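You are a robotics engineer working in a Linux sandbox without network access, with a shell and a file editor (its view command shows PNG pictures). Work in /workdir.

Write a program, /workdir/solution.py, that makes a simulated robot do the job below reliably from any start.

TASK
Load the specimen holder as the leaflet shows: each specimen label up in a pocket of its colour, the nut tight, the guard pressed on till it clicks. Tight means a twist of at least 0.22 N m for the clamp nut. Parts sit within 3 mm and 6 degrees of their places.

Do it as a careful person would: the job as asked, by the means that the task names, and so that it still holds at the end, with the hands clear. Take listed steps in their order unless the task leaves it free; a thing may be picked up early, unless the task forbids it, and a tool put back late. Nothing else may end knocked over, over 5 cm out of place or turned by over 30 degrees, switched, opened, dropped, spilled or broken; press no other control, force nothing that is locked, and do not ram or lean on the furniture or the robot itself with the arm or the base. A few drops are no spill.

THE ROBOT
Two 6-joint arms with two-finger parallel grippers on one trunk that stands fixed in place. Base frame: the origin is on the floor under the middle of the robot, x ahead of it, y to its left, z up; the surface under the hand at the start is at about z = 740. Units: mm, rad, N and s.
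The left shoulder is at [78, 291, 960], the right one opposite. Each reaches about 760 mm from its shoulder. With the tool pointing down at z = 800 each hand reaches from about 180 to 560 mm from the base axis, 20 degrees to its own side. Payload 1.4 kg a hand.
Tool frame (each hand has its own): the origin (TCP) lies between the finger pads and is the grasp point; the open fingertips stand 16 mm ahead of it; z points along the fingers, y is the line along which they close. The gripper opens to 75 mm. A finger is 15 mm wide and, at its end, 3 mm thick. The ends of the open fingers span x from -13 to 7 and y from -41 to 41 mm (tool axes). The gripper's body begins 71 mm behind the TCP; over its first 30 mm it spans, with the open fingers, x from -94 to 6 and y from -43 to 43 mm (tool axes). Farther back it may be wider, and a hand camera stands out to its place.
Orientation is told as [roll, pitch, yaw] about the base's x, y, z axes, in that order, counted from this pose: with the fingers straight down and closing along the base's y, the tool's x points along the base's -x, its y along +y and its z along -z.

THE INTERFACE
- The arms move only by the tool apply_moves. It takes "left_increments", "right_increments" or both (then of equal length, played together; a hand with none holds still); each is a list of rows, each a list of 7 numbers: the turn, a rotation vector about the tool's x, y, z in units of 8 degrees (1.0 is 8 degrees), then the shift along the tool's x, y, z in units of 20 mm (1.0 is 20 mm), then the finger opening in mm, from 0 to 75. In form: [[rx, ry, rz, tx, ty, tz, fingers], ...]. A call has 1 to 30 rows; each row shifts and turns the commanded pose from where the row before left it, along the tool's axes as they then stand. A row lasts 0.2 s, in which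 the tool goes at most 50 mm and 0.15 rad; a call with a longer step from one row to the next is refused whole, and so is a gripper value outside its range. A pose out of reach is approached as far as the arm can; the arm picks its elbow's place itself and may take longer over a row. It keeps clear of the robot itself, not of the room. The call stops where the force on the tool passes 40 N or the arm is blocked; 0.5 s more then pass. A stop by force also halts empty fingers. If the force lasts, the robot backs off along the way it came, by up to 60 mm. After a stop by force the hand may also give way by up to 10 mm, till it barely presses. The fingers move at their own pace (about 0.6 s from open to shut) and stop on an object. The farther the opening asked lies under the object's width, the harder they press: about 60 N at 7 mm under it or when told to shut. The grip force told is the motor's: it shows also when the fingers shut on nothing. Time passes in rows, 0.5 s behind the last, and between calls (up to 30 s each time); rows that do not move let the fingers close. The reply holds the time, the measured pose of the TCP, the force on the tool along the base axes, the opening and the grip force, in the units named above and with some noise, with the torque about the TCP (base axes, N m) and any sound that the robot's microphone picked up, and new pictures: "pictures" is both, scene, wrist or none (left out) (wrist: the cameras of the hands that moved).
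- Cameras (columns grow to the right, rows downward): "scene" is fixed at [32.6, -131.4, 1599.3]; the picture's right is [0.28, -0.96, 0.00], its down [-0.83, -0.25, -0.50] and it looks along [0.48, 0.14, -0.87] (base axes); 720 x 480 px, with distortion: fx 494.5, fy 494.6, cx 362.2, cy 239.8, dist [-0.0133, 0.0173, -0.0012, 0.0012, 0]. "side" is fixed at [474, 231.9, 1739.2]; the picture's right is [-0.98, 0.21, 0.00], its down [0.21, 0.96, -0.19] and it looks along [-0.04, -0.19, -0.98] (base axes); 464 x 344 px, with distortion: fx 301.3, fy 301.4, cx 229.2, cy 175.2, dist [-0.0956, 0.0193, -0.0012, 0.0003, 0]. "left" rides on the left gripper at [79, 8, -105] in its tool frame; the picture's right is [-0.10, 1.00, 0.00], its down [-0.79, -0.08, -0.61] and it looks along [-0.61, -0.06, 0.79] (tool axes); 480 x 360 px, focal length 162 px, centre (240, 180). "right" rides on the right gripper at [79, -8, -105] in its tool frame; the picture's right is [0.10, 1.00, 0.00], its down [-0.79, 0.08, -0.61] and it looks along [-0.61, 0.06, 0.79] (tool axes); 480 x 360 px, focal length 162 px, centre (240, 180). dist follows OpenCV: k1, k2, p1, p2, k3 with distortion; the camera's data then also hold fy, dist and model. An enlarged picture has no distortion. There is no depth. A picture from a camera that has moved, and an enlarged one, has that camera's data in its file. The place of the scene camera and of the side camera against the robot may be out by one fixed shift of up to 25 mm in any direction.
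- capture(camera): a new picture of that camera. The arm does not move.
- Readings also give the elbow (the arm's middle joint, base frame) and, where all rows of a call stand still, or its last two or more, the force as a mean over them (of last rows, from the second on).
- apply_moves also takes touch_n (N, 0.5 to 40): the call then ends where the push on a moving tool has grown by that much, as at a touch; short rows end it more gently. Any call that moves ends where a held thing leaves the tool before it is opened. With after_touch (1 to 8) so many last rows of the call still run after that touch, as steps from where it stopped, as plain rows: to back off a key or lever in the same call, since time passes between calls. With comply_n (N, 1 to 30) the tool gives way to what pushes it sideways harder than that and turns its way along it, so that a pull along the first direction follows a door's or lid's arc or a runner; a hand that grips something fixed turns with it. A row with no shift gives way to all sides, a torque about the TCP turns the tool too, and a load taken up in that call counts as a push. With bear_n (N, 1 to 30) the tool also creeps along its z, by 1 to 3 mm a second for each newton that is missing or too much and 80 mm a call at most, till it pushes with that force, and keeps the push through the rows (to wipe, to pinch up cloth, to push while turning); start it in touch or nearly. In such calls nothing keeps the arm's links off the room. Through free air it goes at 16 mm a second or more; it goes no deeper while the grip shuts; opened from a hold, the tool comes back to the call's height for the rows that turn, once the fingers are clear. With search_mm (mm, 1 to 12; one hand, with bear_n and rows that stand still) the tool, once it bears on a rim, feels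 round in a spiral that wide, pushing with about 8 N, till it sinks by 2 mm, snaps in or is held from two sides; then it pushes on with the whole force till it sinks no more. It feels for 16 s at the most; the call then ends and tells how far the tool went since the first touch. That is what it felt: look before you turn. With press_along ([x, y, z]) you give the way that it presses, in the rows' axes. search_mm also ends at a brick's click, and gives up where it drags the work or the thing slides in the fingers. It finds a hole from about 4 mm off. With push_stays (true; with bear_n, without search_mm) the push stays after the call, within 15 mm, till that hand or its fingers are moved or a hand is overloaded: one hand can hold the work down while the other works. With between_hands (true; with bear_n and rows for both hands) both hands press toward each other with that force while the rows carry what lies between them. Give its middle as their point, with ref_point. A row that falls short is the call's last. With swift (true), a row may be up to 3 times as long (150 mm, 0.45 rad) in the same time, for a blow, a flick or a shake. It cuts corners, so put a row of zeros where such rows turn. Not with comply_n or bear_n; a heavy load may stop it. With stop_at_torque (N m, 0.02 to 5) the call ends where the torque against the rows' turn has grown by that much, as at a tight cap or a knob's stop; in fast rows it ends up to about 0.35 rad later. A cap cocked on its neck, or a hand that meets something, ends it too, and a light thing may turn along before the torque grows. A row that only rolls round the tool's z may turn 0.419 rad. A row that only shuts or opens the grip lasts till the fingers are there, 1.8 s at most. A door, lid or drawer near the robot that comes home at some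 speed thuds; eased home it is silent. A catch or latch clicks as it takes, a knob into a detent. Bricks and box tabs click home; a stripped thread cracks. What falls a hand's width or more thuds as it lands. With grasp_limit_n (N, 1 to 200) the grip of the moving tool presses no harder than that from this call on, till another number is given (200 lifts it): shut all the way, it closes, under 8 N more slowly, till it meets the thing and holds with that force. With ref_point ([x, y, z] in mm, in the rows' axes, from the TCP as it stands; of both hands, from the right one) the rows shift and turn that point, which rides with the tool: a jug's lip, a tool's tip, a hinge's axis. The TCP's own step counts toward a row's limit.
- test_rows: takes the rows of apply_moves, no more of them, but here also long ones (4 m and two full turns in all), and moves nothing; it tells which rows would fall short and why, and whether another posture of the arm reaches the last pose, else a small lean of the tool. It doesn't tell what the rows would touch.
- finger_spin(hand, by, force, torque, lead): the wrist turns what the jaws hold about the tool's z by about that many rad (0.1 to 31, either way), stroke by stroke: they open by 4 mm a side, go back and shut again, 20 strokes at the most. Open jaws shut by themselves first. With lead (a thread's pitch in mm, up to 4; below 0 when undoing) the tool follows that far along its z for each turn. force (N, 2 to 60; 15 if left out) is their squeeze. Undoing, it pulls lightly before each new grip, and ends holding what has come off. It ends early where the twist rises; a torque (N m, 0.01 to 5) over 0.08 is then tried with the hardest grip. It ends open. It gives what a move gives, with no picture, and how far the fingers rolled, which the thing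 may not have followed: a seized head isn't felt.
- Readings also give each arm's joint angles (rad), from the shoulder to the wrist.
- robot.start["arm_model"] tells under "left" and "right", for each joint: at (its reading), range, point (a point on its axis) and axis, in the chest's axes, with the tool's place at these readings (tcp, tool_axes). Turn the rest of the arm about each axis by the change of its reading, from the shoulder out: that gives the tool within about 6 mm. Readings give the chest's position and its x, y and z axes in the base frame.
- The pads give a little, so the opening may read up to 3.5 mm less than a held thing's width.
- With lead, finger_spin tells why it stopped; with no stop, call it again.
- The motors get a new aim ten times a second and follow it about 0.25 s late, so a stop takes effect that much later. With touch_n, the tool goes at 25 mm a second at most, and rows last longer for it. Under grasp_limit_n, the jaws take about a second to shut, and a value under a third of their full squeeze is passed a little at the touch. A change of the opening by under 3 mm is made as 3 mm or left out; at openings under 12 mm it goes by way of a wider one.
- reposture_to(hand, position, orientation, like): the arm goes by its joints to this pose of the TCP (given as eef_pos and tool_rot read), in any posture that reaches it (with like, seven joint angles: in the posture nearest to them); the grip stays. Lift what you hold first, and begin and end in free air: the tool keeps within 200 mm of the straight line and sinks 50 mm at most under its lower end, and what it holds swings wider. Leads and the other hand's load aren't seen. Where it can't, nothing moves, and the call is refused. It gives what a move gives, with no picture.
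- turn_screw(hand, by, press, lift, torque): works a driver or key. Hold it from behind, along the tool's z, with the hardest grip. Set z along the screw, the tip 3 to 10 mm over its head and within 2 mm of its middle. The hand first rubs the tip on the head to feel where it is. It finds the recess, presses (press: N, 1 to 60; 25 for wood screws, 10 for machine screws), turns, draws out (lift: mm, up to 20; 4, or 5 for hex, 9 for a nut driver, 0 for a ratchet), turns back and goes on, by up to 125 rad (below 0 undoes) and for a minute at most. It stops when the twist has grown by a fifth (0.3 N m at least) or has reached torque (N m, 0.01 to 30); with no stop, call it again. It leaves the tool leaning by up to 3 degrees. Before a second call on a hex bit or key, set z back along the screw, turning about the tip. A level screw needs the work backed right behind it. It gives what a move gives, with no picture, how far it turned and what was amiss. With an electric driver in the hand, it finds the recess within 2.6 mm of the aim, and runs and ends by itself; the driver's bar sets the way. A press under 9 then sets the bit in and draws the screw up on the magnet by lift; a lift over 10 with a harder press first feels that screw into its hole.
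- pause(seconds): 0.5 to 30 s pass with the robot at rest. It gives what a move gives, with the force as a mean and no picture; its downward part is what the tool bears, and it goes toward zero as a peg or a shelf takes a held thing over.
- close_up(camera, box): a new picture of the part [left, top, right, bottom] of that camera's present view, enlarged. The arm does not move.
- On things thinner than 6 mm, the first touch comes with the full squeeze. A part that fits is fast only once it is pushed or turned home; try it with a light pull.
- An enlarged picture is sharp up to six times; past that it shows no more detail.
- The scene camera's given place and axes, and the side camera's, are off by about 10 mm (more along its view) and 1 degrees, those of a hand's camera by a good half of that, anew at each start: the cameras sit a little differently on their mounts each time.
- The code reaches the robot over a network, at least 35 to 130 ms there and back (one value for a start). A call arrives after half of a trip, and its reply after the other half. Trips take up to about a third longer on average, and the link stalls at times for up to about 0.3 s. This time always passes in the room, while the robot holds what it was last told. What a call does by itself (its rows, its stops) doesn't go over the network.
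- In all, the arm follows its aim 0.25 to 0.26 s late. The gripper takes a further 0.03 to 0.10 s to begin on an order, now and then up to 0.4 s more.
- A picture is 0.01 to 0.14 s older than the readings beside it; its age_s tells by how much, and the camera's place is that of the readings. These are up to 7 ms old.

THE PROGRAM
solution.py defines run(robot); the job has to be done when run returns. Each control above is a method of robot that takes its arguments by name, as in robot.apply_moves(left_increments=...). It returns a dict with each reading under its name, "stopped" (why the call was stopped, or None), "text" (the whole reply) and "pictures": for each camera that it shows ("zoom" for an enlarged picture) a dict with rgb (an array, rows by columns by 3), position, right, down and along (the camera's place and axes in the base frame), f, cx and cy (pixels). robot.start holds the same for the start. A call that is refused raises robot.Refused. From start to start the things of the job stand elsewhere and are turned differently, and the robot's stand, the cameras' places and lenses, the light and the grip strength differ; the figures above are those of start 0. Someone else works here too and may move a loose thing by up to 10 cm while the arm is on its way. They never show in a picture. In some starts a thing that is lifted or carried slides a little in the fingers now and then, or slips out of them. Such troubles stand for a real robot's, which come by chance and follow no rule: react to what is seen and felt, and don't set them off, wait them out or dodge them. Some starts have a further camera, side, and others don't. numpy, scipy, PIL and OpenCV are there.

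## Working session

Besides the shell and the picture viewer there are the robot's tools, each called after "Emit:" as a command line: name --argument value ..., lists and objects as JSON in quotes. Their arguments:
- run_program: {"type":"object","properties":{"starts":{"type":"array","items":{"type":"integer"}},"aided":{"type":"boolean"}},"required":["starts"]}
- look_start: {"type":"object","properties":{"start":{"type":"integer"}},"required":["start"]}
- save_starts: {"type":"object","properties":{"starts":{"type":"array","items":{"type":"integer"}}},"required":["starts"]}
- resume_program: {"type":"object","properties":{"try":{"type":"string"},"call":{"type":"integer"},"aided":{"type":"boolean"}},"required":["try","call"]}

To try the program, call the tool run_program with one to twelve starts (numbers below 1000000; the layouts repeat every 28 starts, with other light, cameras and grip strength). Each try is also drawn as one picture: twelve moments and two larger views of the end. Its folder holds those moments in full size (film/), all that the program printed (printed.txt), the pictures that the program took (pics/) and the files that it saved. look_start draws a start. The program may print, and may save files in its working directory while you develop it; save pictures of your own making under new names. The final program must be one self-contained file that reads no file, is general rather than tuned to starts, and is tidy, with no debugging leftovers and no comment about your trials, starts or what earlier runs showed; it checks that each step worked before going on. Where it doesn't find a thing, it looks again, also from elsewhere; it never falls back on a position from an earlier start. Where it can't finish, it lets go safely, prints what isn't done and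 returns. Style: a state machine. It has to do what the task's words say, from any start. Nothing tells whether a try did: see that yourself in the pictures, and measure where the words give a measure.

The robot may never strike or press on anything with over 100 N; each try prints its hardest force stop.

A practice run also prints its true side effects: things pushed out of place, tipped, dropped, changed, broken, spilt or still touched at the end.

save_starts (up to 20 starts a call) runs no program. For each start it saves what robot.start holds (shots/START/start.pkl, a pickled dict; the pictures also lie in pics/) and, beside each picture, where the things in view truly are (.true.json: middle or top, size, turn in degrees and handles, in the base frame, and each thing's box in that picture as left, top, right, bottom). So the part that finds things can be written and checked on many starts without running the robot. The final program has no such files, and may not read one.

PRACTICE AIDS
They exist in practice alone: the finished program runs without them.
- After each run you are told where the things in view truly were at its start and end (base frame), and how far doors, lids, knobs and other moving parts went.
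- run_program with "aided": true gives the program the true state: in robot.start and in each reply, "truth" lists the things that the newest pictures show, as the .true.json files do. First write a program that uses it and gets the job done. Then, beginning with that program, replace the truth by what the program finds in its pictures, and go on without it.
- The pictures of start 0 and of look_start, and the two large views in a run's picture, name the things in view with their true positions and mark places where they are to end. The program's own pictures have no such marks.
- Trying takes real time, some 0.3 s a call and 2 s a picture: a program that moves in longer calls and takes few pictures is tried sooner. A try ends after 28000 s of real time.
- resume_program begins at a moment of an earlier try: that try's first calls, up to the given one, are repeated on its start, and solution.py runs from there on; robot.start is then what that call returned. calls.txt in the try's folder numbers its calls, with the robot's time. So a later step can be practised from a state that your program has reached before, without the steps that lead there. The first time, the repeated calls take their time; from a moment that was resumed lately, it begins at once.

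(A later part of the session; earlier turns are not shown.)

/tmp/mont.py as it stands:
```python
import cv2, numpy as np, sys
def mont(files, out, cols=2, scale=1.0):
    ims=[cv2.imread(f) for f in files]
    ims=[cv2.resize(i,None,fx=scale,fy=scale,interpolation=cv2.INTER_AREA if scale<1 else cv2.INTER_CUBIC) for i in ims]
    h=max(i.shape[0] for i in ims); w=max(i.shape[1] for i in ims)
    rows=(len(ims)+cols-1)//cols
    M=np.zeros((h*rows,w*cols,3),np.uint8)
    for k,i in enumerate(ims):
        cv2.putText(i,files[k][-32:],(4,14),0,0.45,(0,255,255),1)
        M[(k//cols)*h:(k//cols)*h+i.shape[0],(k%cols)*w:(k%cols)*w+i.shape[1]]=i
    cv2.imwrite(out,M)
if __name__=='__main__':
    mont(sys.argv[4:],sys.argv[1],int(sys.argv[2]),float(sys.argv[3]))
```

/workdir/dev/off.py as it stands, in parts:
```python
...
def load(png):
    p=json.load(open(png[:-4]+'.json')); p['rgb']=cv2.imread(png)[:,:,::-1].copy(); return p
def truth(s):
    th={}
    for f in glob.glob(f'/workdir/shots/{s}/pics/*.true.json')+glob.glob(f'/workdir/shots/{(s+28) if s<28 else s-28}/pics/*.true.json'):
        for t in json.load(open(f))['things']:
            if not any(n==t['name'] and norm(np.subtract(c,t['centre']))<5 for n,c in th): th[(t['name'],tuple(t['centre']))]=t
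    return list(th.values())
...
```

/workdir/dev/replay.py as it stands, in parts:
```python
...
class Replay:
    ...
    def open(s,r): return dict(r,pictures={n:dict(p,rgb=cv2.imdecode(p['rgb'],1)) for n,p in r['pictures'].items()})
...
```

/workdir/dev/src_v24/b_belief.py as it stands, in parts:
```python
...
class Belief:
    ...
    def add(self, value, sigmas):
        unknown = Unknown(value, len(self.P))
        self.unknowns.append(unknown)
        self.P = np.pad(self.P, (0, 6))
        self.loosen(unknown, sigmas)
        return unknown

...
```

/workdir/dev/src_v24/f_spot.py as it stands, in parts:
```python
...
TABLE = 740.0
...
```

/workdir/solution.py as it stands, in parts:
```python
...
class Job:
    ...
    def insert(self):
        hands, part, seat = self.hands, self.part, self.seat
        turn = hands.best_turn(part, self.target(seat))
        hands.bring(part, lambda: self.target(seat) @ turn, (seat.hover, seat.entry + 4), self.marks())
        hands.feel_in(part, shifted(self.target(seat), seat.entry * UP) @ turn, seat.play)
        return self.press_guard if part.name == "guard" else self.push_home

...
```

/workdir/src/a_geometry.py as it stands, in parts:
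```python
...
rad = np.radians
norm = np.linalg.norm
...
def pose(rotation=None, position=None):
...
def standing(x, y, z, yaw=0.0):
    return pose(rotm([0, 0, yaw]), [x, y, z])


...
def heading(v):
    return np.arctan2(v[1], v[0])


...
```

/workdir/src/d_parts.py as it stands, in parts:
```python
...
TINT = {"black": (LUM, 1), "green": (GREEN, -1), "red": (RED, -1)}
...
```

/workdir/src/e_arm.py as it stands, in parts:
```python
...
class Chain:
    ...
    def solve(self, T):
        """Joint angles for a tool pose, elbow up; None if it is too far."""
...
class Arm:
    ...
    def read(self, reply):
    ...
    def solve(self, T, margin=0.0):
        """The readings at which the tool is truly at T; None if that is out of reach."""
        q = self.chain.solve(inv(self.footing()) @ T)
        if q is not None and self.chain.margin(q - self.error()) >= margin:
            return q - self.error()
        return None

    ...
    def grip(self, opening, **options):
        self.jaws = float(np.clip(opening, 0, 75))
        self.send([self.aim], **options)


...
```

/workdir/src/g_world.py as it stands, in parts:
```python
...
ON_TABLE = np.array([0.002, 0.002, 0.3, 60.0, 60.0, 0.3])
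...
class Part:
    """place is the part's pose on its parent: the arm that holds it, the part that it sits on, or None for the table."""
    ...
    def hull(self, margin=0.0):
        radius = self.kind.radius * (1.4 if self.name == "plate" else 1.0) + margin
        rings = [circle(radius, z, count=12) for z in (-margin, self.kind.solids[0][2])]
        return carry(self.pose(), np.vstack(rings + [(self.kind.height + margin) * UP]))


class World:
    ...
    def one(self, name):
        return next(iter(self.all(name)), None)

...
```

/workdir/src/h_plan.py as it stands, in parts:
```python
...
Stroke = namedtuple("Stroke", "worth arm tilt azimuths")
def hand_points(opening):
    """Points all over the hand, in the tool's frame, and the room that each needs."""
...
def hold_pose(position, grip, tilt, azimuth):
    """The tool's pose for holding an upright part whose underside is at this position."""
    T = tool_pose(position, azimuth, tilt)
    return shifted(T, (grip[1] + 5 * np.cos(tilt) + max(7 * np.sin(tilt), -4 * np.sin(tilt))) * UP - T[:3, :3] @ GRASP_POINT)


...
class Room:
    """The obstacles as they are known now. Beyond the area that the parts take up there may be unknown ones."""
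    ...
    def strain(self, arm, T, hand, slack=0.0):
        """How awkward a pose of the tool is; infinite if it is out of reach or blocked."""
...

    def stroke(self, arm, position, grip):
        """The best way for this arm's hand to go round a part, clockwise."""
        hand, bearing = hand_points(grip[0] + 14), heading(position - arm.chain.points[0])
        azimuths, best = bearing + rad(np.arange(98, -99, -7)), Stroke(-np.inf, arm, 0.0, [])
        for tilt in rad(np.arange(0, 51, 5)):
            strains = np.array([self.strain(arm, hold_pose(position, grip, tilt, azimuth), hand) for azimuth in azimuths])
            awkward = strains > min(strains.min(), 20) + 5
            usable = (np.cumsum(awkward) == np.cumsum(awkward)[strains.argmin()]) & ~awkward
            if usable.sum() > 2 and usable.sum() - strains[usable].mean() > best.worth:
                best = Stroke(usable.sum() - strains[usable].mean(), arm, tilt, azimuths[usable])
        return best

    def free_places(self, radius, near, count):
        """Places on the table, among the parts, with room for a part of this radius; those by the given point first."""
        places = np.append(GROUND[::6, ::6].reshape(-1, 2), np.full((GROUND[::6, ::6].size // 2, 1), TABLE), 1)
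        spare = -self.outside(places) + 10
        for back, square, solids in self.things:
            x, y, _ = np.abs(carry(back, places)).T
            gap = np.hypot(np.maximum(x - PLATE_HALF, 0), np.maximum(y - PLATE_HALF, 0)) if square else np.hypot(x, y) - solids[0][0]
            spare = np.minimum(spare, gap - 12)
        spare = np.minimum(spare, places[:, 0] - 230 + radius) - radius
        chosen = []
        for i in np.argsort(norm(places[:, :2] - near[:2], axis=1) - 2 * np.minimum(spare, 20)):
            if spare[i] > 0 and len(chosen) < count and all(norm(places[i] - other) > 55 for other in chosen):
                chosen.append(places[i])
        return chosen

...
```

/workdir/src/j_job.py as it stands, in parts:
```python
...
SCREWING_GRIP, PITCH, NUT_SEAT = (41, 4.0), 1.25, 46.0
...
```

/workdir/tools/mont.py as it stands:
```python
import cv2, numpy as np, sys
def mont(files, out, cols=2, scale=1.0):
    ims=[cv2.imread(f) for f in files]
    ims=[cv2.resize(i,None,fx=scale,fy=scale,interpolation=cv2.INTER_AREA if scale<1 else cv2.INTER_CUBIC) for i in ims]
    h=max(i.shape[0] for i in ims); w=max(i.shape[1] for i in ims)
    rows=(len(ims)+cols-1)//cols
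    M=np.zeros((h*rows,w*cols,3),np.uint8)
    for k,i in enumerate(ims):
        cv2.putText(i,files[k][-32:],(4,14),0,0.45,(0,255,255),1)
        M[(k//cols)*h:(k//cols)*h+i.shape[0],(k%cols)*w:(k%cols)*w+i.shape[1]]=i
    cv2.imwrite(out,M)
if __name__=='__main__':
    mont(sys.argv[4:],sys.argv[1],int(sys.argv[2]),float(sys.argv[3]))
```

```bash
cd /workdir && python - <<'E'
p='src/h_plan.py'; s=open(p).read()
old=s[s.index("    def stroke(self"):s.index("    def free_places")]
new='''    def stroke(self, arm, position, grip):
        """The best way for this arm's hand to go round a part, clockwise, with the elbow well bent."""
        hand, bearing = hand_points(grip[0] + 14), heading(position - arm.chain.points[0])
        azimuths, best = bearing + rad(np.arange(98, -99, -7)), Stroke(-np.inf, arm, 0.0, [])
        for tilt in rad(np.arange(0, 56, 5)):
            poses = [hold_pose(position, grip, tilt, azimuth) for azimuth in azimuths]
            strains = np.array([self.strain(arm, T, hand) for T in poses])
            for k in np.flatnonzero(np.isfinite(strains)):
                strains[k] += (max(1.1 - arm.solve(poses[k])[2], 0) / 0.12) ** 2
            awkward = strains > min(strains.min(), 30) + 5
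            usable = (np.cumsum(awkward) == np.cumsum(awkward)[strains.argmin()]) & ~awkward
            if usable.sum() > 2 and usable.sum() - strains[usable].mean() > best.worth:
                best = Stroke(usable.sum() - strains[usable].mean(), arm, tilt, azimuths[usable])
        return best

'''
open(p,'w').write(s.replace(old,new))
E
cat > dev/stroke_eval.py <<'E'
exec(open('/workdir/dev/off.py').read())
NAME={'loading plate':'plate','holder disc':'disc','black specimen':'black','green specimen':'green','red specimen':'red','pressure plate':'pressure plate','clamp nut':'nut','thread guard':'guard'}
class R: pass
for s in range(20):
    r=R(); r.start=pickle.load(open(f'/workdir/shots/{s}/start.pkl','rb')); w=World(r)
    for t in truth(s):
        if t['name'] in NAME:
            w.parts.append(Part(NAME[t['name']],w.belief.add(standing(*t['centre'][:2],TABLE,rad(t['yaw']-90)),ON_TABLE))); w.parts[-1].sightings={1:1,2:1}; w.parts[-1].pin_votes[0]=1
    w.cleared+=[p.hull()[:,:2] for p in w.parts]
    D=w.one('plate').pose()@standing(0,0,16.5)
    for p in w.parts:
        if p.name in TINT: p.place.value=D@standing(50,0,3)
        if p.name in ('disc','pressure plate','nut'): p.place.value=D@standing(0,0,{'disc':0,'pressure plate':27,'nut':50}[p.name])
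    place=w.one('nut').pose()[:3,3]; room=Room(w)
    st=max((room.stroke(a,place,SCREWING_GRIP) for a in w.arms.values()),key=lambda s:s.worth)
    qs=np.array([st.arm.solve(hold_pose(place,SCREWING_GRIP,st.tilt,x)) for x in st.azimuths])
    print(s,place[:2].round(),'d %.0f'%norm((place-st.arm.chain.points[0])[:2]),st.arm.hand,'tilt %.0f span %.0f'%(np.degrees(st.tilt),np.degrees(np.ptp(st.azimuths))),'q3',qs[[0,len(qs)//2,-1],2].round(2),'worth %.1f'%st.worth)
E
python dev/stroke_eval.py; python tools/mont.py /tmp/m.png 3 0.62 runs/027_start18/o0{17,20,28,30,34,36}.jpg; ls runs/027_start18/o0[12]*; sed -n 14,40p runs/027_start18/log.txt
```

```text
0 [573. -61.] d 566 right tilt 50 span 126 q3 [0.9 1.7 0.9] worth 14.7
1 [460. 435.] d 422 left tilt 10 span 196 q3 [1.5 1.5 1.5] worth 28.0
2 [505.  70.] d 501 left tilt 10 span 196 q3 [0.83 0.84 0.83] worth 22.2
3 [607. -92.] d 585 right tilt 50 span 105 q3 [1.12 1.57 0.93] worth 11.9
4 [573.  34.] d 578 left tilt 45 span 112 q3 [0.9  1.51 0.9 ] worth 13.4
5 [561.   2.] d 583 left tilt 50 span 112 q3 [0.96 1.59 0.96] worth 12.9
6 [ 513. -131.] d 484 right tilt 15 span 196 q3 [0.99 1.22 0.99] worth 27.6
7 [513. -60.] d 513 right tilt 35 span 154 q3 [0.91 1.64 0.91] worth 20.5
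8 [583. -60.] d 575 right tilt 45 span 112 q3 [0.92 1.52 0.92] worth 13.5
9 [526. -59.] d 525 right tilt 35 span 140 q3 [0.94 1.57 0.94] worth 18.7
10 [ 567. -139.] d 532 right tilt 40 span 140 q3 [0.91 1.66 0.91] worth 18.1
11 [574. -79.] d 560 right tilt 45 span 119 q3 [1.08 1.61 0.88] worth 14.6
12 [ 442. -127.] d 419 right tilt 10 span 196 q3 [1.51 1.52 1.51] worth 28.0
13 [549. -15.] d 566 right tilt 50 span 126 q3 [0.9  1.69 0.9 ] worth 14.7
14 [548. -25.] d 560 right tilt 40 span 112 q3 [0.97 1.48 0.97] worth 14.3
15 [451.  61.] d 458 left tilt 10 span 196 q3 [1.25 1.25 1.25] worth 27.9
16 [615. -59.] d 605 right tilt 50 span 98 q3 [0.93 1.45 0.93] worth 10.8
17 [567. -10.] d 594 left tilt 55 span 112 q3 [0.95 1.64 0.95] worth 12.0
18 [559.  23.] d 571 left tilt 55 span 126 q3 [0.93 1.77 0.93] worth 14.0
19 [382. 291.] d 322 left tilt 10 span 196 q3 [2.03 2.04 2.03] worth 28.0
runs/027_start18/o012.jpg
runs/027_start18/o013.jpg
runs/027_start18/o017.jpg
runs/027_start18/o020.jpg
runs/027_start18/o028.jpg
PART green [ 513.4 -221.3  740.1] yaw -0.4 seen 3
PART guard [689.3  52.6 740. ] yaw -0.2 seen 2
PART plate [ 717.1 -430.8  740. ] yaw -0.4 seen 1 (spare)
pins [[0.0, 2.62], [0.0, 0.0]] missing []
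== tidy [13] t 25
PICK guard [689.3  52.6] left grip (24, 6) tilt 48 az 320 cost 9.4 final False t 25
  [17] guard: sup 1.00 n 50 chi 3 moved [ 5.1 -2.3  3.1]
  [20] guard: sup 0.78 n 50 chi 1 moved [ 1.6 -1.1 -0.4]
  [21] settle [-2.2  3.7 -5.9] 1.0deg -> [1.1 1.3 1.8] 0.5deg in 1
  [25] settle [1.2 1.  4.1] 0.4deg -> [-1.2  0.7 -0.1] 0.7deg in 3
== set_down [26] t 70
  [28] guard(held): sup 0.40 n 50 NOT FOUND
  [30] guard(held): sup 0.52 n 50 NOT FOUND
Trouble: the guard is not held as it should be
== recover [30] t 78
== search [32] t 81
== set_down [32] t 81
  [34] guard(held): sup 0.28 n 50 NOT FOUND
  [36] guard(held): sup 0.54 n 50 NOT FOUND
Trouble: the guard is not held as it should be
== recover [36] t 86
== search [38] t 89
== set_down [38] t 89
  [40] guard(held): sup 0.36 n 50 NOT FOUND
  [42] guard(held): sup 0.52 n 50 NOT FOUND
Trouble: the guard is not held as it should be
== recover [42] t 94
```

View /tmp/m.png

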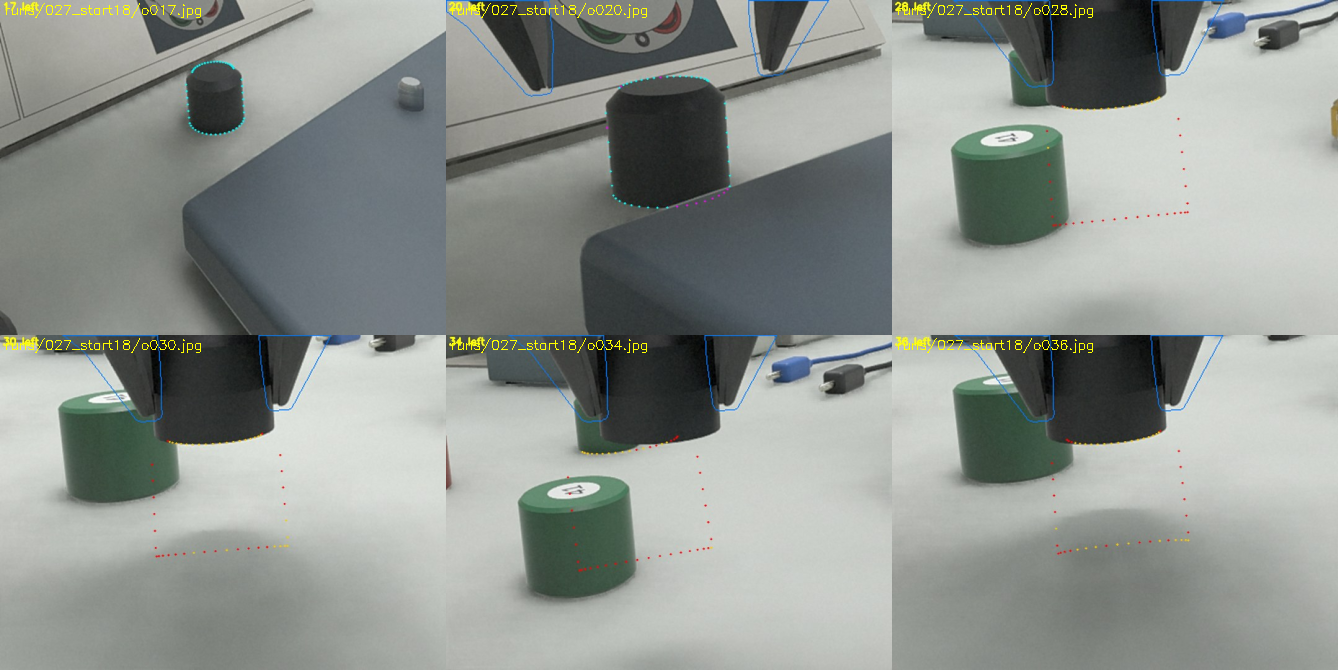

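```bash
cd /workdir && cat src/c_vision.py | sed -n 95,239p; cat dev/replay.py
```

```text
        columns = [np.broadcast_to(c, (len(points), 3)) for c in (points, tangent, outward)]
        self.rows.append(np.hstack(columns + [np.tile([channel, sign], (len(points), 1))]))

    def ring(self, radius, z, channel, sign, centre=(0.0, 0.0), count=40, side=None):
        """A level circle; side keeps its "near" or its "far" arc alone."""
        outward = circle(1.0, 0.0, count=count)
        points = circle(radius, z, centre, count)
        facing = (outward * (self.eye - points)).sum(1) / norm(self.eye - points, axis=1)
        keep = {None: np.ones(count, bool), "near": facing > 0.05, "far": facing < -0.05}[side]
        self.add(points[keep], np.cross(UP, outward[keep]), outward[keep], channel, sign)

    def line(self, a, b, outward, channel, sign, count=8):
        a, b = np.asarray(a, float), np.asarray(b, float)
        self.add(a + np.outer((np.arange(count) + 0.5) / count, b - a), unit(b - a), outward, channel, sign)

    def flanks(self, radius, low, high, channel, sign, centre=(0.0, 0.0), count=6):
        """The two straight edges of an upright cylinder's silhouette."""
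        to_eye = self.eye[:2] - centre
        if norm(to_eye) > 1.5 * radius:
            for way in (-1, 1):
                a = heading(to_eye) + way * np.arccos(radius / norm(to_eye))
                outward = np.array([np.cos(a), np.sin(a), 0.0])
                foot = np.append(centre, 0.0) + radius * outward
                self.line(foot + low * UP, foot + high * UP, outward, channel, sign, count)

    def solid(self, radius, low, high, centre=(0.0, 0.0)):
        """An upright cylinder that hides the edges behind it."""
        self.solids.append((np.asarray(centre, float), radius - 0.3, low + 0.3, high - 0.3))

    def visible(self):
        rows = np.vstack(self.rows)
        points, seen = rows[:, :3], np.ones(len(rows), bool)
        ray = self.eye - points
        rise = np.where(np.abs(ray[:, 2]) < 1e-6, 1e-6, ray[:, 2])
        for centre, radius, low, high in self.solids:
            t = np.sort([(low - points[:, 2]) / rise, (high - points[:, 2]) / rise], 0).clip(0, 1)
            offset = points[:, :2] - centre
            nearest = np.clip(-(offset * ray[:, :2]).sum(1) / ((ray[:, :2] ** 2).sum(1) + 1e-9), t[0], t[1])
            seen &= (t[1] <= t[0]) | (norm(offset + nearest[:, None] * ray[:, :2], axis=1) > radius)
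        return rows[seen]


class Fit:
    """Fits a body's outline to a picture. T is the body's pose in the camera's frame."""

    STEP = 0.006

    def __init__(self, view, shape, T):
        self.view, self.shape, self.T = view, shape, T.copy()
        self.support, self.share, self.count, self.info = 0.0, 0.0, 0, np.zeros((6, 6))

    def lay_out(self):
        outline = Outline(inv(self.T)[:3, 3])
        self.shape(outline)
        rows = outline.visible()
        here, along, out = (self.view.image(carry(self.T, rows[:, :3] + 0.05 * d))
                            for d in (0, rows[:, 3:6], rows[:, 6:9]))
        normal = (along - here)[:, ::-1] * [1, -1]
        normal /= norm(normal, axis=1)[:, None] + 1e-12
        normal *= np.where((normal * (out - here)).sum(1) < 0, -1, 1)[:, None]
        return rows, here, normal

    def slope(self, rows, pixels, normal):
        """Steepness, with the expected sign, at pixels (samples x places x 2)."""
        pick = np.arange(len(rows)), slice(None), rows[:, 9].astype(int)
        g = sample(self.view.gx, pixels)[pick] * normal[:, :1] + sample(self.view.gy, pixels)[pick] * normal[:, 1:]
        return np.where(rows[:, 10:] == 0, 0.6 * np.abs(g), g * rows[:, 10:]) * self.view.shows(pixels)

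    def slide(self, reach):
        """Moves the body across the line of sight, by up to reach pixels, to its best match."""
        rows, pixels, normal = self.lay_out()
        keep = slice(None, None, 1 + len(rows) // 160)
        steps = np.arange(-reach, reach + 0.1, max(1.0, min(2.0, reach / 20), reach / 60))
        shifts = np.stack(np.meshgrid(steps, steps), -1).reshape(-1, 2)
        g = self.slope(rows[keep], pixels[keep, None] + shifts, normal[keep])
        score = np.tanh(g.clip(0) / 0.025).mean(0).reshape(len(steps), -1)
        best = shifts[np.argmax(cv2.GaussianBlur(score, (0, 0), 0.8))]
        middle = carry(self.T, rows[:, :3].mean(0))
        aim = self.view.bearing(self.view.image(middle) + best)
        self.T = pose(rotm(swing(unit(middle), aim))) @ self.T
        return self

    def match(self):
        """How well the outline lies on edges where it stands, from 0 to 1."""
        rows, pixels, normal = self.lay_out()
        return np.tanh(self.slope(rows, pixels[:, None], normal).clip(0) / 0.025).mean()

    def spin(self, yaws):
        """Turns the body about its z to the best match among these yaws."""
        poses = [self.T @ standing(0, 0, 0, yaw) for yaw in yaws]
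        self.T = max(poses, key=lambda T: Fit(self.view, self.shape, T).match())
        return self

    def colour(self, points):
        """The median of each channel at those of the body's points that are in view."""
        pixels = self.view.image(carry(self.T, points))
        pixels = pixels[self.view.shows(pixels)]
        return np.median(sample(self.view.maps, pixels[None])[0], 0) if len(pixels) else np.full(4, np.nan)

    def candidates(self, rows, pixels, normal, reach):
        """The three steepest edges along each sample's normal: offsets and strengths."""
        offsets = np.arange(-reach - 1, reach + 1.1, 0.5)
        tangent = normal[:, ::-1] * [1, -1]
        g = np.mean([self.slope(rows, (pixels + s * tangent)[:, None] + offsets[:, None] * normal[:, None], normal)
                     for s in (-1.5, 0, 1.5)], 0)
        a, b, c = g[:, :-2], g[:, 1:-1], g[:, 2:]
        peaks = np.where((b > a) & (b >= c) & (b > self.STEP), b, 0.0)
        places = offsets[1:-1] + 0.25 * (a - c) / np.minimum(a - 2 * b + c, -1e-9)
        top = np.argsort(-peaks, 1)[:, :3]
        return np.take_along_axis(places, top, 1), np.take_along_axis(peaks, top, 1)

    def refine(self, doubt, reaches=(10, 5, 3), prior=None):
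        """Robust least squares. doubt is the covariance of the turn and shift from the prior, in the body's axes."""
        prior = self.T.copy() if prior is None else prior
        stiffness = np.linalg.inv(doubt)
        for reach in reaches:
            rows, pixels, normal = self.lay_out()
            shown = self.view.shows(pixels)
            rows, pixels, normal = rows[shown], pixels[shown], normal[shown]
            self.count, self.share = len(rows), shown.sum() / max(len(shown), 1)
            if self.count < 10:
                self.support = 0.0
                return self
            places, strength = self.candidates(rows, pixels, normal, reach)
            trust = np.tanh(strength / 0.02) * np.sqrt(strength / (strength[:, :1] + 1e-9))

            def offset(T):
                return ((self.view.image(carry(T, rows[:, :3])) - pixels) * normal).sum(1)

            J = np.stack([offset(self.T @ pose(rotm(d[:3]), d[3:])) / 1e-4 for d in 1e-4 * np.eye(6)], 1)
            for scale in np.geomspace(0.6 * reach, max(0.6, 0.15 * reach), 5):
                now = offset(self.T)
                miss = places - now[:, None]
                weights = trust / (1 + (miss / scale) ** 2) ** 2
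                best = np.arange(len(rows)), weights.argmax(1)
                miss, weight = miss[best], weights[best] / (scale ** 2 + 0.5)
                self.info, pull = J.T @ (J * weight[:, None]), J.T @ (weight * miss)
                step = np.linalg.solve(self.info + stiffness, pull - stiffness @ twist(inv(prior) @ self.T))
                self.T, self.pull = self.T @ pose(rotm(step[:3]), step[3:]), pull - self.info @ step
            self.rows, self.found = rows, (np.abs(miss) < 1.3) & (strength[best] > 0)
            self.miss, self.edges = miss, pixels + places[best][:, None] * normal
            self.support = float(self.found.mean())
        return self


# python dev/replay.py RUN [solution]: replays a recorded try through solution.py; overlays go to /tmp/rp
import pickle,sys,os,cv2,shutil
class Replay:
    class Refused(Exception): pass
    def __init__(s,run):
        s.log=pickle.load(open(f'/workdir/runs/{run}/rec.pkl','rb')); s.i=0; s.start=s.open(s.log[0][2])
    def open(s,r): return dict(r,pictures={n:dict(p,rgb=cv2.imdecode(p['rgb'],1)) for n,p in r['pictures'].items()})
    def __getattr__(s,name):
        def call(**k):
            s.i+=1
            if s.i>=len(s.log) or s.log[s.i][0]!=name: raise SystemExit(f'replay diverged at call {s.i}: {name}')
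            return s.open(s.log[s.i][2])
        return call
if __name__=='__main__':
    shutil.rmtree('/tmp/rp',ignore_errors=True); os.makedirs('/tmp/rp'); os.chdir('/tmp/rp'); g={}
    f=sys.argv[2] if len(sys.argv)>2 else '/workdir/solution.py'
    exec(compile(open(f).read(),f,'exec'),g); g['run'](Replay(sys.argv[1]))
```

```bash
cd /workdir && cat > /tmp/d1.py <<'E'
import sys,io,os,contextlib
sys.path.insert(0,'/workdir/dev'); from replay import Replay
import numpy as np
run=sys.argv[1]; calls=[int(a) for a in sys.argv[2:]]
g={}; f=f'/workdir/runs/{run}/solution.py'; exec(compile(open(f).read(),f,'exec'),g); g['_D']['save']=False
F=g['Fit']; old=F.refine; olds=F.slide; out=[]
def slide(self,reach):
    T0=self.T.copy(); r=olds(self,reach)
    if g['_D']['n'] in calls: out.append(f"{g['_D']['n']} slide {reach:.0f} from {T0[:3,3]} to {self.T[:3,3]}")
    if g['_D']['n']>max(calls): raise SystemExit
    return r
def refine(self,*a,**k):
    r=old(self,*a,**k)
    if g['_D']['n'] in calls: out.append(f"   refine {self.T[:3,3]} sup {self.support:.2f} n {self.count}")
    return r
F.slide=slide; F.refine=refine
os.makedirs('/tmp/rp',exist_ok=True); os.chdir('/tmp/rp')
with contextlib.redirect_stdout(io.StringIO()): g['run'](Replay(run))
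print('\n'.join(out))
E
python /tmp/d1.py 027_start18 28 30; python /tmp/d1.py 027_start0 266;  python /tmp/d1.py 027_start3 130 231 291
```

```text
28 slide 42 from [  5.3 -34.3 146.1] to [ 12.4 -41.5 143.8]
   refine [  5.6 -34.4 146. ] sup 0.02 n 50
28 slide 76 from [  5.3 -34.3 146.1] to [ 18.4 -42.4 142.9]
   refine [ 16.6 -42.  141.3] sup 0.18 n 50
28 slide 73 from [  5.7 -33.7 151.7] to [ 19.  -44.4 147.8]
   refine [ 16.5 -43.4 147. ] sup 0.12 n 50
28 slide 79 from [  5.  -34.  140.5] to [  7.3 -38.4 139.3]
   refine [  7.2 -38.  136.8] sup 0.44 n 50
28 slide 71 from [  6.1 -32.1 157. ] to [ 19.5 -45.  152.7]
   refine [ 18.  -44.4 151. ] sup 0.08 n 50
28 slide 82 from [  4.8 -32.6 135.1] to [  4.4 -36.1 134.2]
   refine [  3.9 -36.3 133. ] sup 0.40 n 50
30 slide 42 from [  5.3 -34.3 146.1] to [ 12.7 -27.1 147.2]
   refine [  5.5 -28.9 148.3] sup 0.06 n 48
30 slide 76 from [  5.3 -34.3 146.1] to [ 18.9 -27.  146.5]
   refine [ 16.  -27.9 147.5] sup 0.21 n 42
30 slide 73 from [  5.7 -33.7 151.7] to [ 19.4 -27.9 151.7]
   refine [ 18.9 -29.2 151.9] sup 0.12 n 42
30 slide 79 from [  5.  -34.  140.5] to [  4.5 -38.1 139.5]
   refine [  5.1 -37.9 141.7] sup 0.44 n 50
30 slide 71 from [  6.1 -32.1 157. ] to [  7.1 -22.7 158.6]
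   refine [  7.  -22.4 156.5] sup 0.22 n 45
30 slide 82 from [  4.8 -32.6 135.1] to [  4.4 -36.1 134.2]
   refine [  5.2 -36.8 136.5] sup 0.52 n 50
266 slide 22 from [ -6.  -41.1 127.6] to [-11.2 -40.7 127.3]
   refine [-10.7 -40.7 126.7] sup 0.90 n 99
266 slide 11 from [-12.  -14.8 125.3] to [-11.8 -14.6 125.3]
   refine [-11.5 -14.4 125.2] sup 0.64 n 66
266 slide 42 from [-12.  -14.8 125.3] to [-11.5 -14.3 125.4]
   refine [-10.9 -14.8 129.7] sup 0.72 n 69
130 slide 8 from [  7.9 -71.4  99.5] to [  7.8 -71.1  99.7]
   refine [  7.6 -70.9 100. ] sup 1.00 n 43
130 slide 5 from [  6.1 -54.8  93.9] to [  6.4 -54.6  94. ]
   refine [  6.1 -54.5  93.9] sup 0.95 n 200
130 slide 5 from [  6.3 -18.5 138.7] to [  6.8 -18.9 138.6]
   refine [  6.3 -18.6 138.9] sup 0.89 n 18
231 slide 9 from [ 20.6 -60.3 105.9] to [ 20.7 -60.5 105.7]
   refine [ 21.  -60.8 105.9] sup 1.00 n 36
231 slide 5 from [ 20.2 -44.7 100. ] to [ 20.1 -44.8 100. ]
   refine [ 20.  -44.7 100. ] sup 0.93 n 129
231 slide 6 from [  6.5 -18.8 138.7] to [  2.2 -22.3 138.3]
   refine [  6.6 -18.9 139. ] sup 0.48 n 54
231 slide 19 from [  6.5 -18.8 138.7] to [  1.3 -21.7 138.4]
   refine [  1.8 -21.5 135.3] sup 0.48 n 56
231 slide 19 from [  6.1 -17.4 142.1] to [  7.2 -18.6 141.9]
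   refine [  6.3 -18.7 144.7] sup 0.46 n 56
231 slide 19 from [  6.8 -19.5 135.1] to [  8.6 -24.1 134.3]
   refine [  8.6 -23.4 130. ] sup 0.54 n 52
231 slide 18 from [  5.8 -15.4 145.2] to [  4.8 -15.6 145.2]
   refine [  4.8 -15.6 144. ] sup 0.33 n 58
231 slide 20 from [  7.  -19.6 131.4] to [ 10.6 -23.  130.7]
   refine [  8.  -23.5 133.4] sup 0.39 n 33
291 slide 32 from [  6.8 -28.4 144.3] to [  6.8 -28.1 144.4]
   refine [  6.7 -27.9 143.2] sup 0.64 n 85
291 slide 75 from [  6.8 -28.4 144.3] to [  6.6 -27.9 144.4]
   refine [  6.6 -27.5 142.1] sup 0.73 n 85
```

```bash
cd /workdir && cat > /tmp/c2.py <<'E'
import pickle,numpy as np,sys
np.set_printoptions(precision=2,suppress=True,linewidth=200)
L=pickle.load(open(f'/workdir/runs/{sys.argv[1]}/rec.pkl','rb')); h=sys.argv[2]
for i in range(int(sys.argv[3]),min(int(sys.argv[4]),len(L))):
    n,k,r=L[i]
    if h+'_eef_pos' not in r: print(i,n); continue
    rows=k.get(h+'_increments')
    print(i,n[:5],len(rows) if rows else '',r['t'], np.array(r[h+'_eef_pos']).round(1), np.degrees(r[h+'_tool_rot']).round(1),'F',np.array(r[h+'_ft_force']),'Mz',r[h+'_wrist_torque'][2],r[h+'_opening'],np.array(r[h+'_joint angles'])[[1,3,4]],r.get('stopped') or '')
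E
python /tmp/c2.py 027_start18 left 14 29; python - <<'E'
import pickle
L=pickle.load(open('/workdir/runs/027_start18/rec.pkl','rb'))
print(L[26][1]); print(L[26][2]['text'][:900])
E
```

```text
14 apply  45.6 [ 254.6  292.2 1000.4] [-1.1 -3.5 -0.2] F [ 2.2 -1.3  1.4] Mz 0.08 75.0 [-0.18  1.9   1.36] 
15 apply 26 51.7 [685.3  50.2 835.4] [  0.5 -50.4 -40.8] F [-12.2   5.   -0.6] Mz 0.11 42.0 [1.27 0.6  0.43] 
16 pause  53.2 [686.3  49.4 838.6] [  0.7 -50.8 -41. ] F [-11.3   3.8   0.8] Mz 0.1 42.0 [1.27 0.59 0.43] 
17 close_up
18 apply 8 55.7 [688.4  45.1 793.6] [  0.4 -50.5 -41.3] F [-10.4   3.9   1. ] Mz 0.1 42.0 [1.36 0.57 0.36] 
19 pause  57.3 [688.5  44.9 793.8] [  0.4 -50.5 -41.3] F [-8.9  2.8  0.9] Mz 0.06 42.0 [1.36 0.57 0.36] 
20 close_up
21 apply 7 59.6 [691.8  42.5 803.2] [  1.2 -51.7 -42.3] F [ 1.9 -0.8 -3.2] Mz 0.09 42.0 [1.36 0.56 0.35] 
22 apply 10 62.3 [691.7  42.3 780.7] [  1.  -51.4 -42.2] F [-7.7  2.7  1.9] Mz 0.06 42.0 [1.4  0.56 0.32] 
23 apply 7 64.3 [692.3  41.8 779.5] [  1.1 -51.7 -42.3] F [-11.4   4.9   2.2] Mz 0.07 42.0 [1.4  0.56 0.31] 
24 apply 7 66.3 [697.8  39.3 780.2] [  1.5 -53.  -42.4] F [-11.5   3.4   1.5] Mz 0.01 42.0 [1.43 0.52 0.3 ] 
25 apply 7 68.3 [689.5  42.  777.6] [  0.1 -50.7 -41.5] F [ 1.7 -0.8 -2.9] Mz 0.07 42.0 [1.41 0.54 0.34] 
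26 apply 1 69.9 [692.3  40.9 794.4] [  0.8 -51.5 -42. ] F [-7.3  2.  -0.6] Mz 0.12 22.7 [1.39 0.52 0.36] 
27 apply 25 75.6 [345.2 -90.1 820.8] [ -2.1 -50.3 -50.1] F [ 0.8 -0.1  1.7] Mz -0.1 22.7 [ 0.52  2.09 -0.35] 
28 close_up
{'left_increments': [[0.0, 0.0, 0.0, 0.0, 0.0, 0.0, 0.0]]}
t: 69.9
left_eef_pos: [692.3, 40.9, 794.4]
left_tool_rot: [0.014, -0.898, -0.733]
left_ft_force: [-7.3, 2.0, -0.6]
left_mean force: [0.72, -0.06, -0.81]
left_wrist_torque: [0.03, -0.06, 0.12]
left_opening: 22.7
left_grip_force: 58.1
left_joint angles: [0.333, 1.393, 0.0, 0.524, 0.365, 1.274, -0.257]
left_elbow: [323.9, 208.1, 1007.0]
right_eef_pos: [252.4, -304.1, 1000.9]
right_tool_rot: [-0.025, -0.019, -0.019]
right_ft_force: [1.2, 0.5, -1.9]
right_mean force: [0.8, 0.69, -1.41]
right_wrist_torque: [0.05, -0.1, -0.1]
right_opening: 75.0
right_grip_force: 0.0
right_joint angles: [-0.003, -0.15, 0.0, 1.876, 1.396, 1.595, 0.016]
right_elbow: [40.9, -300.0, 1221.1]
left joints allow a turn about the tool's z of: [1.745, -2.269]
chest position: [0.1, 0.1, 960.0]
chest axes: [[1.0, 0.0, 0.0], [0.0, 1.0, 0.0], [0.0, 0.0, 1.0]]
```

```bash
cd /workdir && python tools/mont.py /tmp/m.png 2 0.9 runs/027_start3/o291.jpg runs/027_start3/o327.jpg runs/027_start3/o231.jpg runs/027_start3/o344.jpg
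```

```text
(no output)
```

View /tmp/m.png

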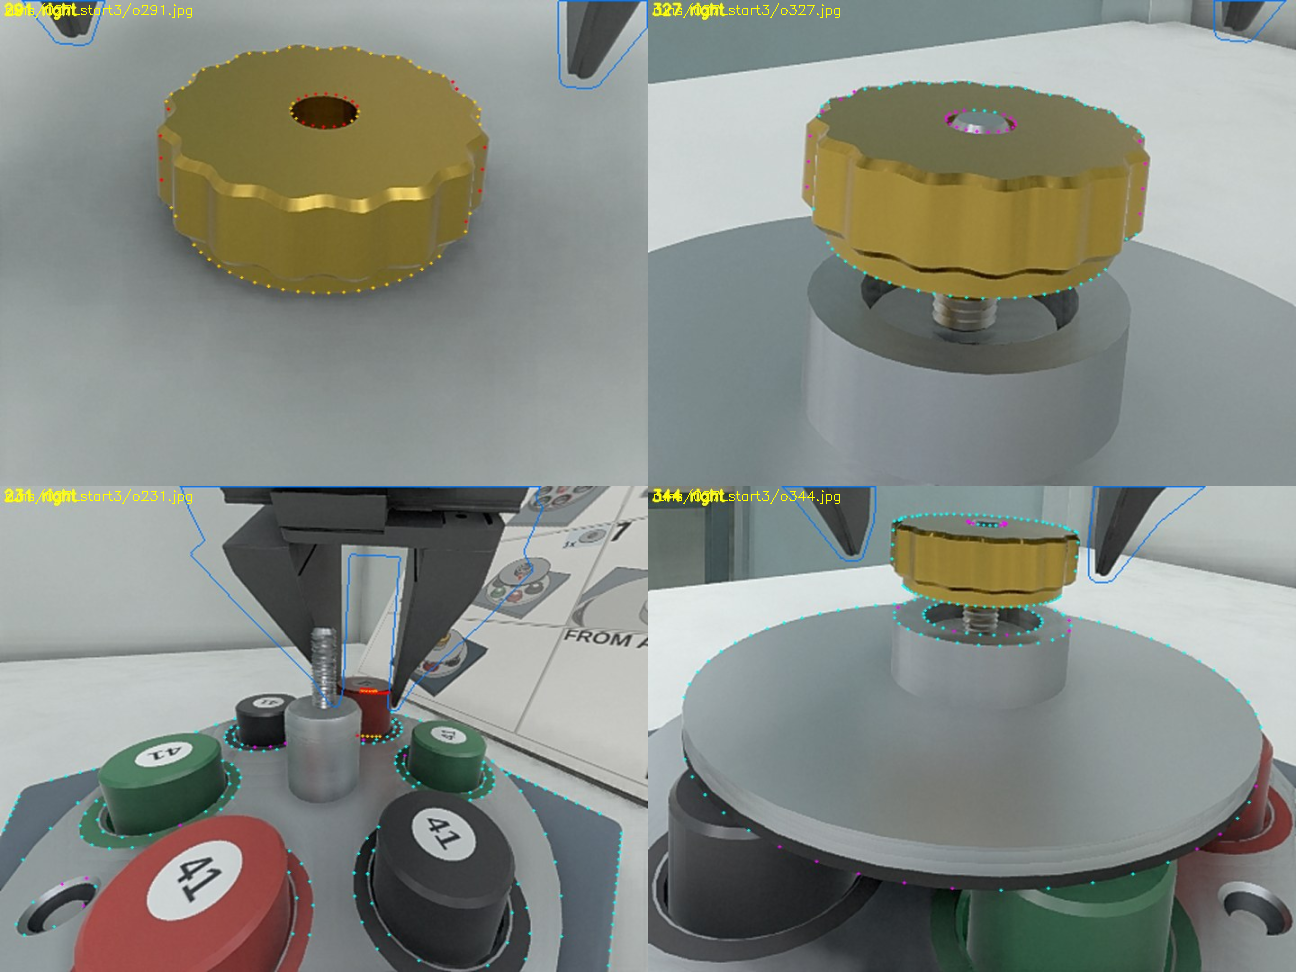

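```bash
cd /workdir && sed -n '/PICK drag/,/PICK black/p' runs/027_start3/log.txt | grep -v "^PART" | head -70; sed -n '/PICK disc/,/PICK black/p' runs/027_start0/log.txt
```

```text
PICK drag [789.8 129.4] left 9 poses tilt 55
  [17] disc: sup 0.95 n 256 chi 8 moved [ 9.9 -2.   6.6]
  [20] disc: sup 0.95 n 252 chi 4 moved [ 1.5 -0.4 -0.3]
  [21] settle [ 5.5  1.3 15.5] 2.0deg -> [2.1 0.7 2.6] 1.2deg in 1
  [24] settle [1.6 0.9 6.2] 0.1deg -> [0.3 0.3 1.5] 0.3deg in 2
  [25] press 3.0: dz -0.0 F [-3.4  0.8  2.3]
== search [30] t 92
== search [32] t 95
== search [35] t 101
== drag [35] t 101
PICK drag [793.6 128.8] left 9 poses tilt 60
  [37] disc: sup 0.95 n 259 chi 5 moved [-0.9  0.5  3.2]
  [39] disc: sup 0.88 n 257 chi 3 moved [-0.1  1.1 -0.5]
  [40] settle [ 3.4 -1.8 10.1] 1.4deg -> [ 2.5 -1.2  4.6] 1.0deg in 1
  [43] settle [ 0.1 -0.8  2.3] 0.3deg -> [ 0.6 -0.7  1.9] 0.3deg in 2
  [44] press 3.0: dz -4.2 F [-5.5  1.9  2.9]
== search [48] t 143
== search [50] t 145
== search [53] t 152
== drag [53] t 152
PICK drag [768.6 130.6] left 7 poses tilt 53
  [55] disc: sup 0.95 n 255 chi 2 moved [-1.3  0.3  0.1]
  [57] disc: sup 0.95 n 200 chi 1 moved [-0.8  0.  -0.2]
  [57] settle [-1.3  0.9 -1.8] 0.5deg
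  [61] settle [ 3.1 -0.3  6. ] 1.0deg -> [ 0.4 -0.4  0.7] 0.6deg in 3
  [62] press 3.0: dz -3.4 F [ 2.9 -0.5  2.5]
== search [66] t 190
== search [68] t 192
== search [71] t 199
PICK disc [727.6 134. ] left grip (8, 53) tilt 63 az 10 cost 55.8 final True t 199
  [74] disc: sup 0.96 n 213 chi 2 moved [0.5 0.7 1.4]
  [77] disc: sup 0.97 n 233 chi 2 moved [ 0.8 -0.5  0.1]
  [78] settle [2.4 0.8 9. ] 0.9deg -> [ 1.6 -0.2  5.3] 0.8deg in 1
  [83] settle [ 2.5 -1.1  8. ] 1.1deg -> [ 1.  -0.3  3.7] 0.8deg in 4
  [86] plate: sup 0.96 n 23 chi 0 moved [-0.3 -0.7  0.7]
  [86] disc(held): sup 0.91 n 255 chi 2 moved [ 0.  -0.1 -1.5]
  [88] plate: sup 1.00 n 35 chi 2 moved [ 1.2 -1.1  1.4]
  [88] disc(held): sup 0.91 n 255 chi 1 moved [ 0.1 -0.3 -0.1]
  [92] settle [-1.8  3.1 -1.3] 0.6deg -> [ 0.3 -0.1  0.5] 0.3deg in 4
  [93] pressed (): off [-1.8  0.9 -0.1] lean 0.2 F [-3.2  2.2 -1.2]
  [94] pressed (4.0,): off [-1.7  1.  -1.6] lean 0.2 F [-4.5  3.   3.4]
  [99] plate: sup 1.00 n 40 chi 2 moved [-0.7 -0.5 -0.1]
  [99] disc: sup 0.96 n 227 chi 1 moved [-0.7  0.3  0.3]
  seated disc [-0.2  0.4  0.2] 0.0
PICK black [ 458.1 -181.4] right grip (30, 12.5) tilt 20 az 20 cost 2.0 final True t 259
PICK disc [740.2 155.7] left grip (26, 22) tilt 50 az 350 cost 20.5 final True t 24
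  [17] disc: sup 0.96 n 256 chi 1 moved [1.6 0.1 2.8]
  [20] disc: sup 0.92 n 256 chi 5 moved [2.1 0.3 1.1]
  [22] settle [-1.1  1.6 -8.3] 0.5deg -> [-0.5 -0.8 -0.8] 0.5deg in 2
  [27] settle [-2.4 -0.4 -1.2] 0.6deg -> [-5.7  0.9 -9.9] 1.8deg in 4
  [30] plate: sup 0.89 n 91 chi 9 moved [1.  1.8 5.2]
  [30] disc(held): sup 0.70 n 220 chi 3 moved [ 0.6 -0.1 -1.8]
  [32] plate: sup 0.85 n 80 chi 12 moved [-1.6 -0.7 -0.3]
  [32] disc(held): sup 0.66 n 220 chi 1 moved [ 0.4 -0.1 -0.2]
  [36] settle [-1.  -2.9  3.2] 0.5deg -> [-0.2  0.4  0.8] 0.7deg in 4
  [37] pressed (): off [-0.2 -1.2  8.1] lean 0.1 F [-2.4 -0.1  1.3]
  [38] pressed (): off [ 0.1 -1.8  7.4] lean 0.2 F [-1.8 -1.6  5.9]
  [39] pressed (): off [-0.4 -2.6  5.9] lean 0.2 F [-2.2  0.1  3. ]
  [40] pressed (): off [ 2.  -3.5  6.6] lean 0.9 F [ 0.3 -1.2  1.1]
  [41] pressed (): off [ 1.6 -2.9  7. ] lean 0.7 F [-0.6 -0.5  0.2]
  [42] pressed (): off [1.6 0.1 6.7] lean 0.6 F [ 0.  -0.2  0.1]
  [43] pressed (): off [2.3 1.9 7.1] lean 0.6 F [-1.7  0.9  0.2]
  [44] pressed (): off [4.6 2.  8.5] lean 0.9 F [ 0.8 -0.2  0. ]
  [45] pressed (): off [4.9 2.2 8.3] lean 0.9 F [-0.8  0.9  0.8]
  [46] pressed (): off [6.1 2.2 8.2] lean 0.9 F [0.2 0.1 0.7]
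  [47] pressed (): off [6.2 1.3 8.1] lean 1.1 F [ 0.8 -0.7  0.7]
  [48] pressed (): off [3.3 0.7 3.7] lean 0.8 F [ 0.8 -0.7 -1.2]
  [49] pressed (4.0,): off [-0.3  0.4 -0.4] lean 0.3 F [-0.2 -0.9  2.4]
  [54] plate: sup 0.99 n 67 chi 2 moved [-0.3 -1.6  0.4]
  [54] disc: sup 0.89 n 255 chi 2 moved [-0.7  0.6  0.8]
  seated disc [0.  0.5 0.5] 0.2
PICK black [ 365.4 -257.3] right grip (30, 12.5) tilt -10 az 40 cost 8.3 final False t 141
```

```bash
cd /workdir; for r in 024 025 026 027; do python dev/brief.py $r | grep -o "^[0-9a-z_]*\|[a-z]\{3\}>\?[LR]-\?[0-9]* \(NF[^t]*\)\?taps[0-9]*" | tr '\n' ' '; echo; done
```

```text
024_start0 disL60 taps14 024_start2 preL15 taps3 nutL15 taps3 024_start6 024_start10 
025_start0 
026_start3 026_start8 disR25 taps3 026_start10 disR20 taps11 026_start14 026_start16 
027_start0 disL50 taps12 blaR20 taps2 greL30 taps2 redR40 NF [192] red(held): sup 0.29 n 34 preL35 taps2 027_start3 blaR20 taps2 blaR35 NF [130] black(held): sup 0.89 n 18 greR35 gre>R-5 greR35 redR25 taps3 redR35 NF [231] red(held): sup 0.39 n 33 pre>L20 preR30 taps4 027_start6 blaR10 taps2 redR25 taps2 preR35 taps4 guaR15 NF [385] disc: sup 0.46 n 13 taps3 027_start18 
```

```bash
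cd /workdir && grep -l "search_mm" runs/*/solution.py runs/*/calls.txt 2>/dev/null; ls runs | tr '\n' ' '; grep -h "search_mm" runs/*/solution.py | sort | uniq -c | head
```

```text
runs/020_start1/solution.py
runs/021_start1/solution.py
002_start0 004_start0 005_start0 005_start3 006_start0 007_start0 008_start0 008_start7 009_start0 009_start10 009_start11 009_start3 009_start7 009_start9 010_start10 011_start1 011_start13 011_start18 012_start1 013_start1 014_start15 015_start1 016_start1 017_start1 018_start1 019_start1 020_start1 021_start1 022_start1 023_start1 024_start0 024_start10 024_start2 024_start6 025_start0 026_start10 026_start14 026_start16 026_start3 026_start8 027_start0 027_start18 027_start3 027_start6       1                 arm.send([arm.aim]*2,bear_n=8.0,search_mm=4.0,press_along=down)
      1             arm.send([arm.aim]*2,bear_n=4.0,search_mm=4.0,press_along=down)
```

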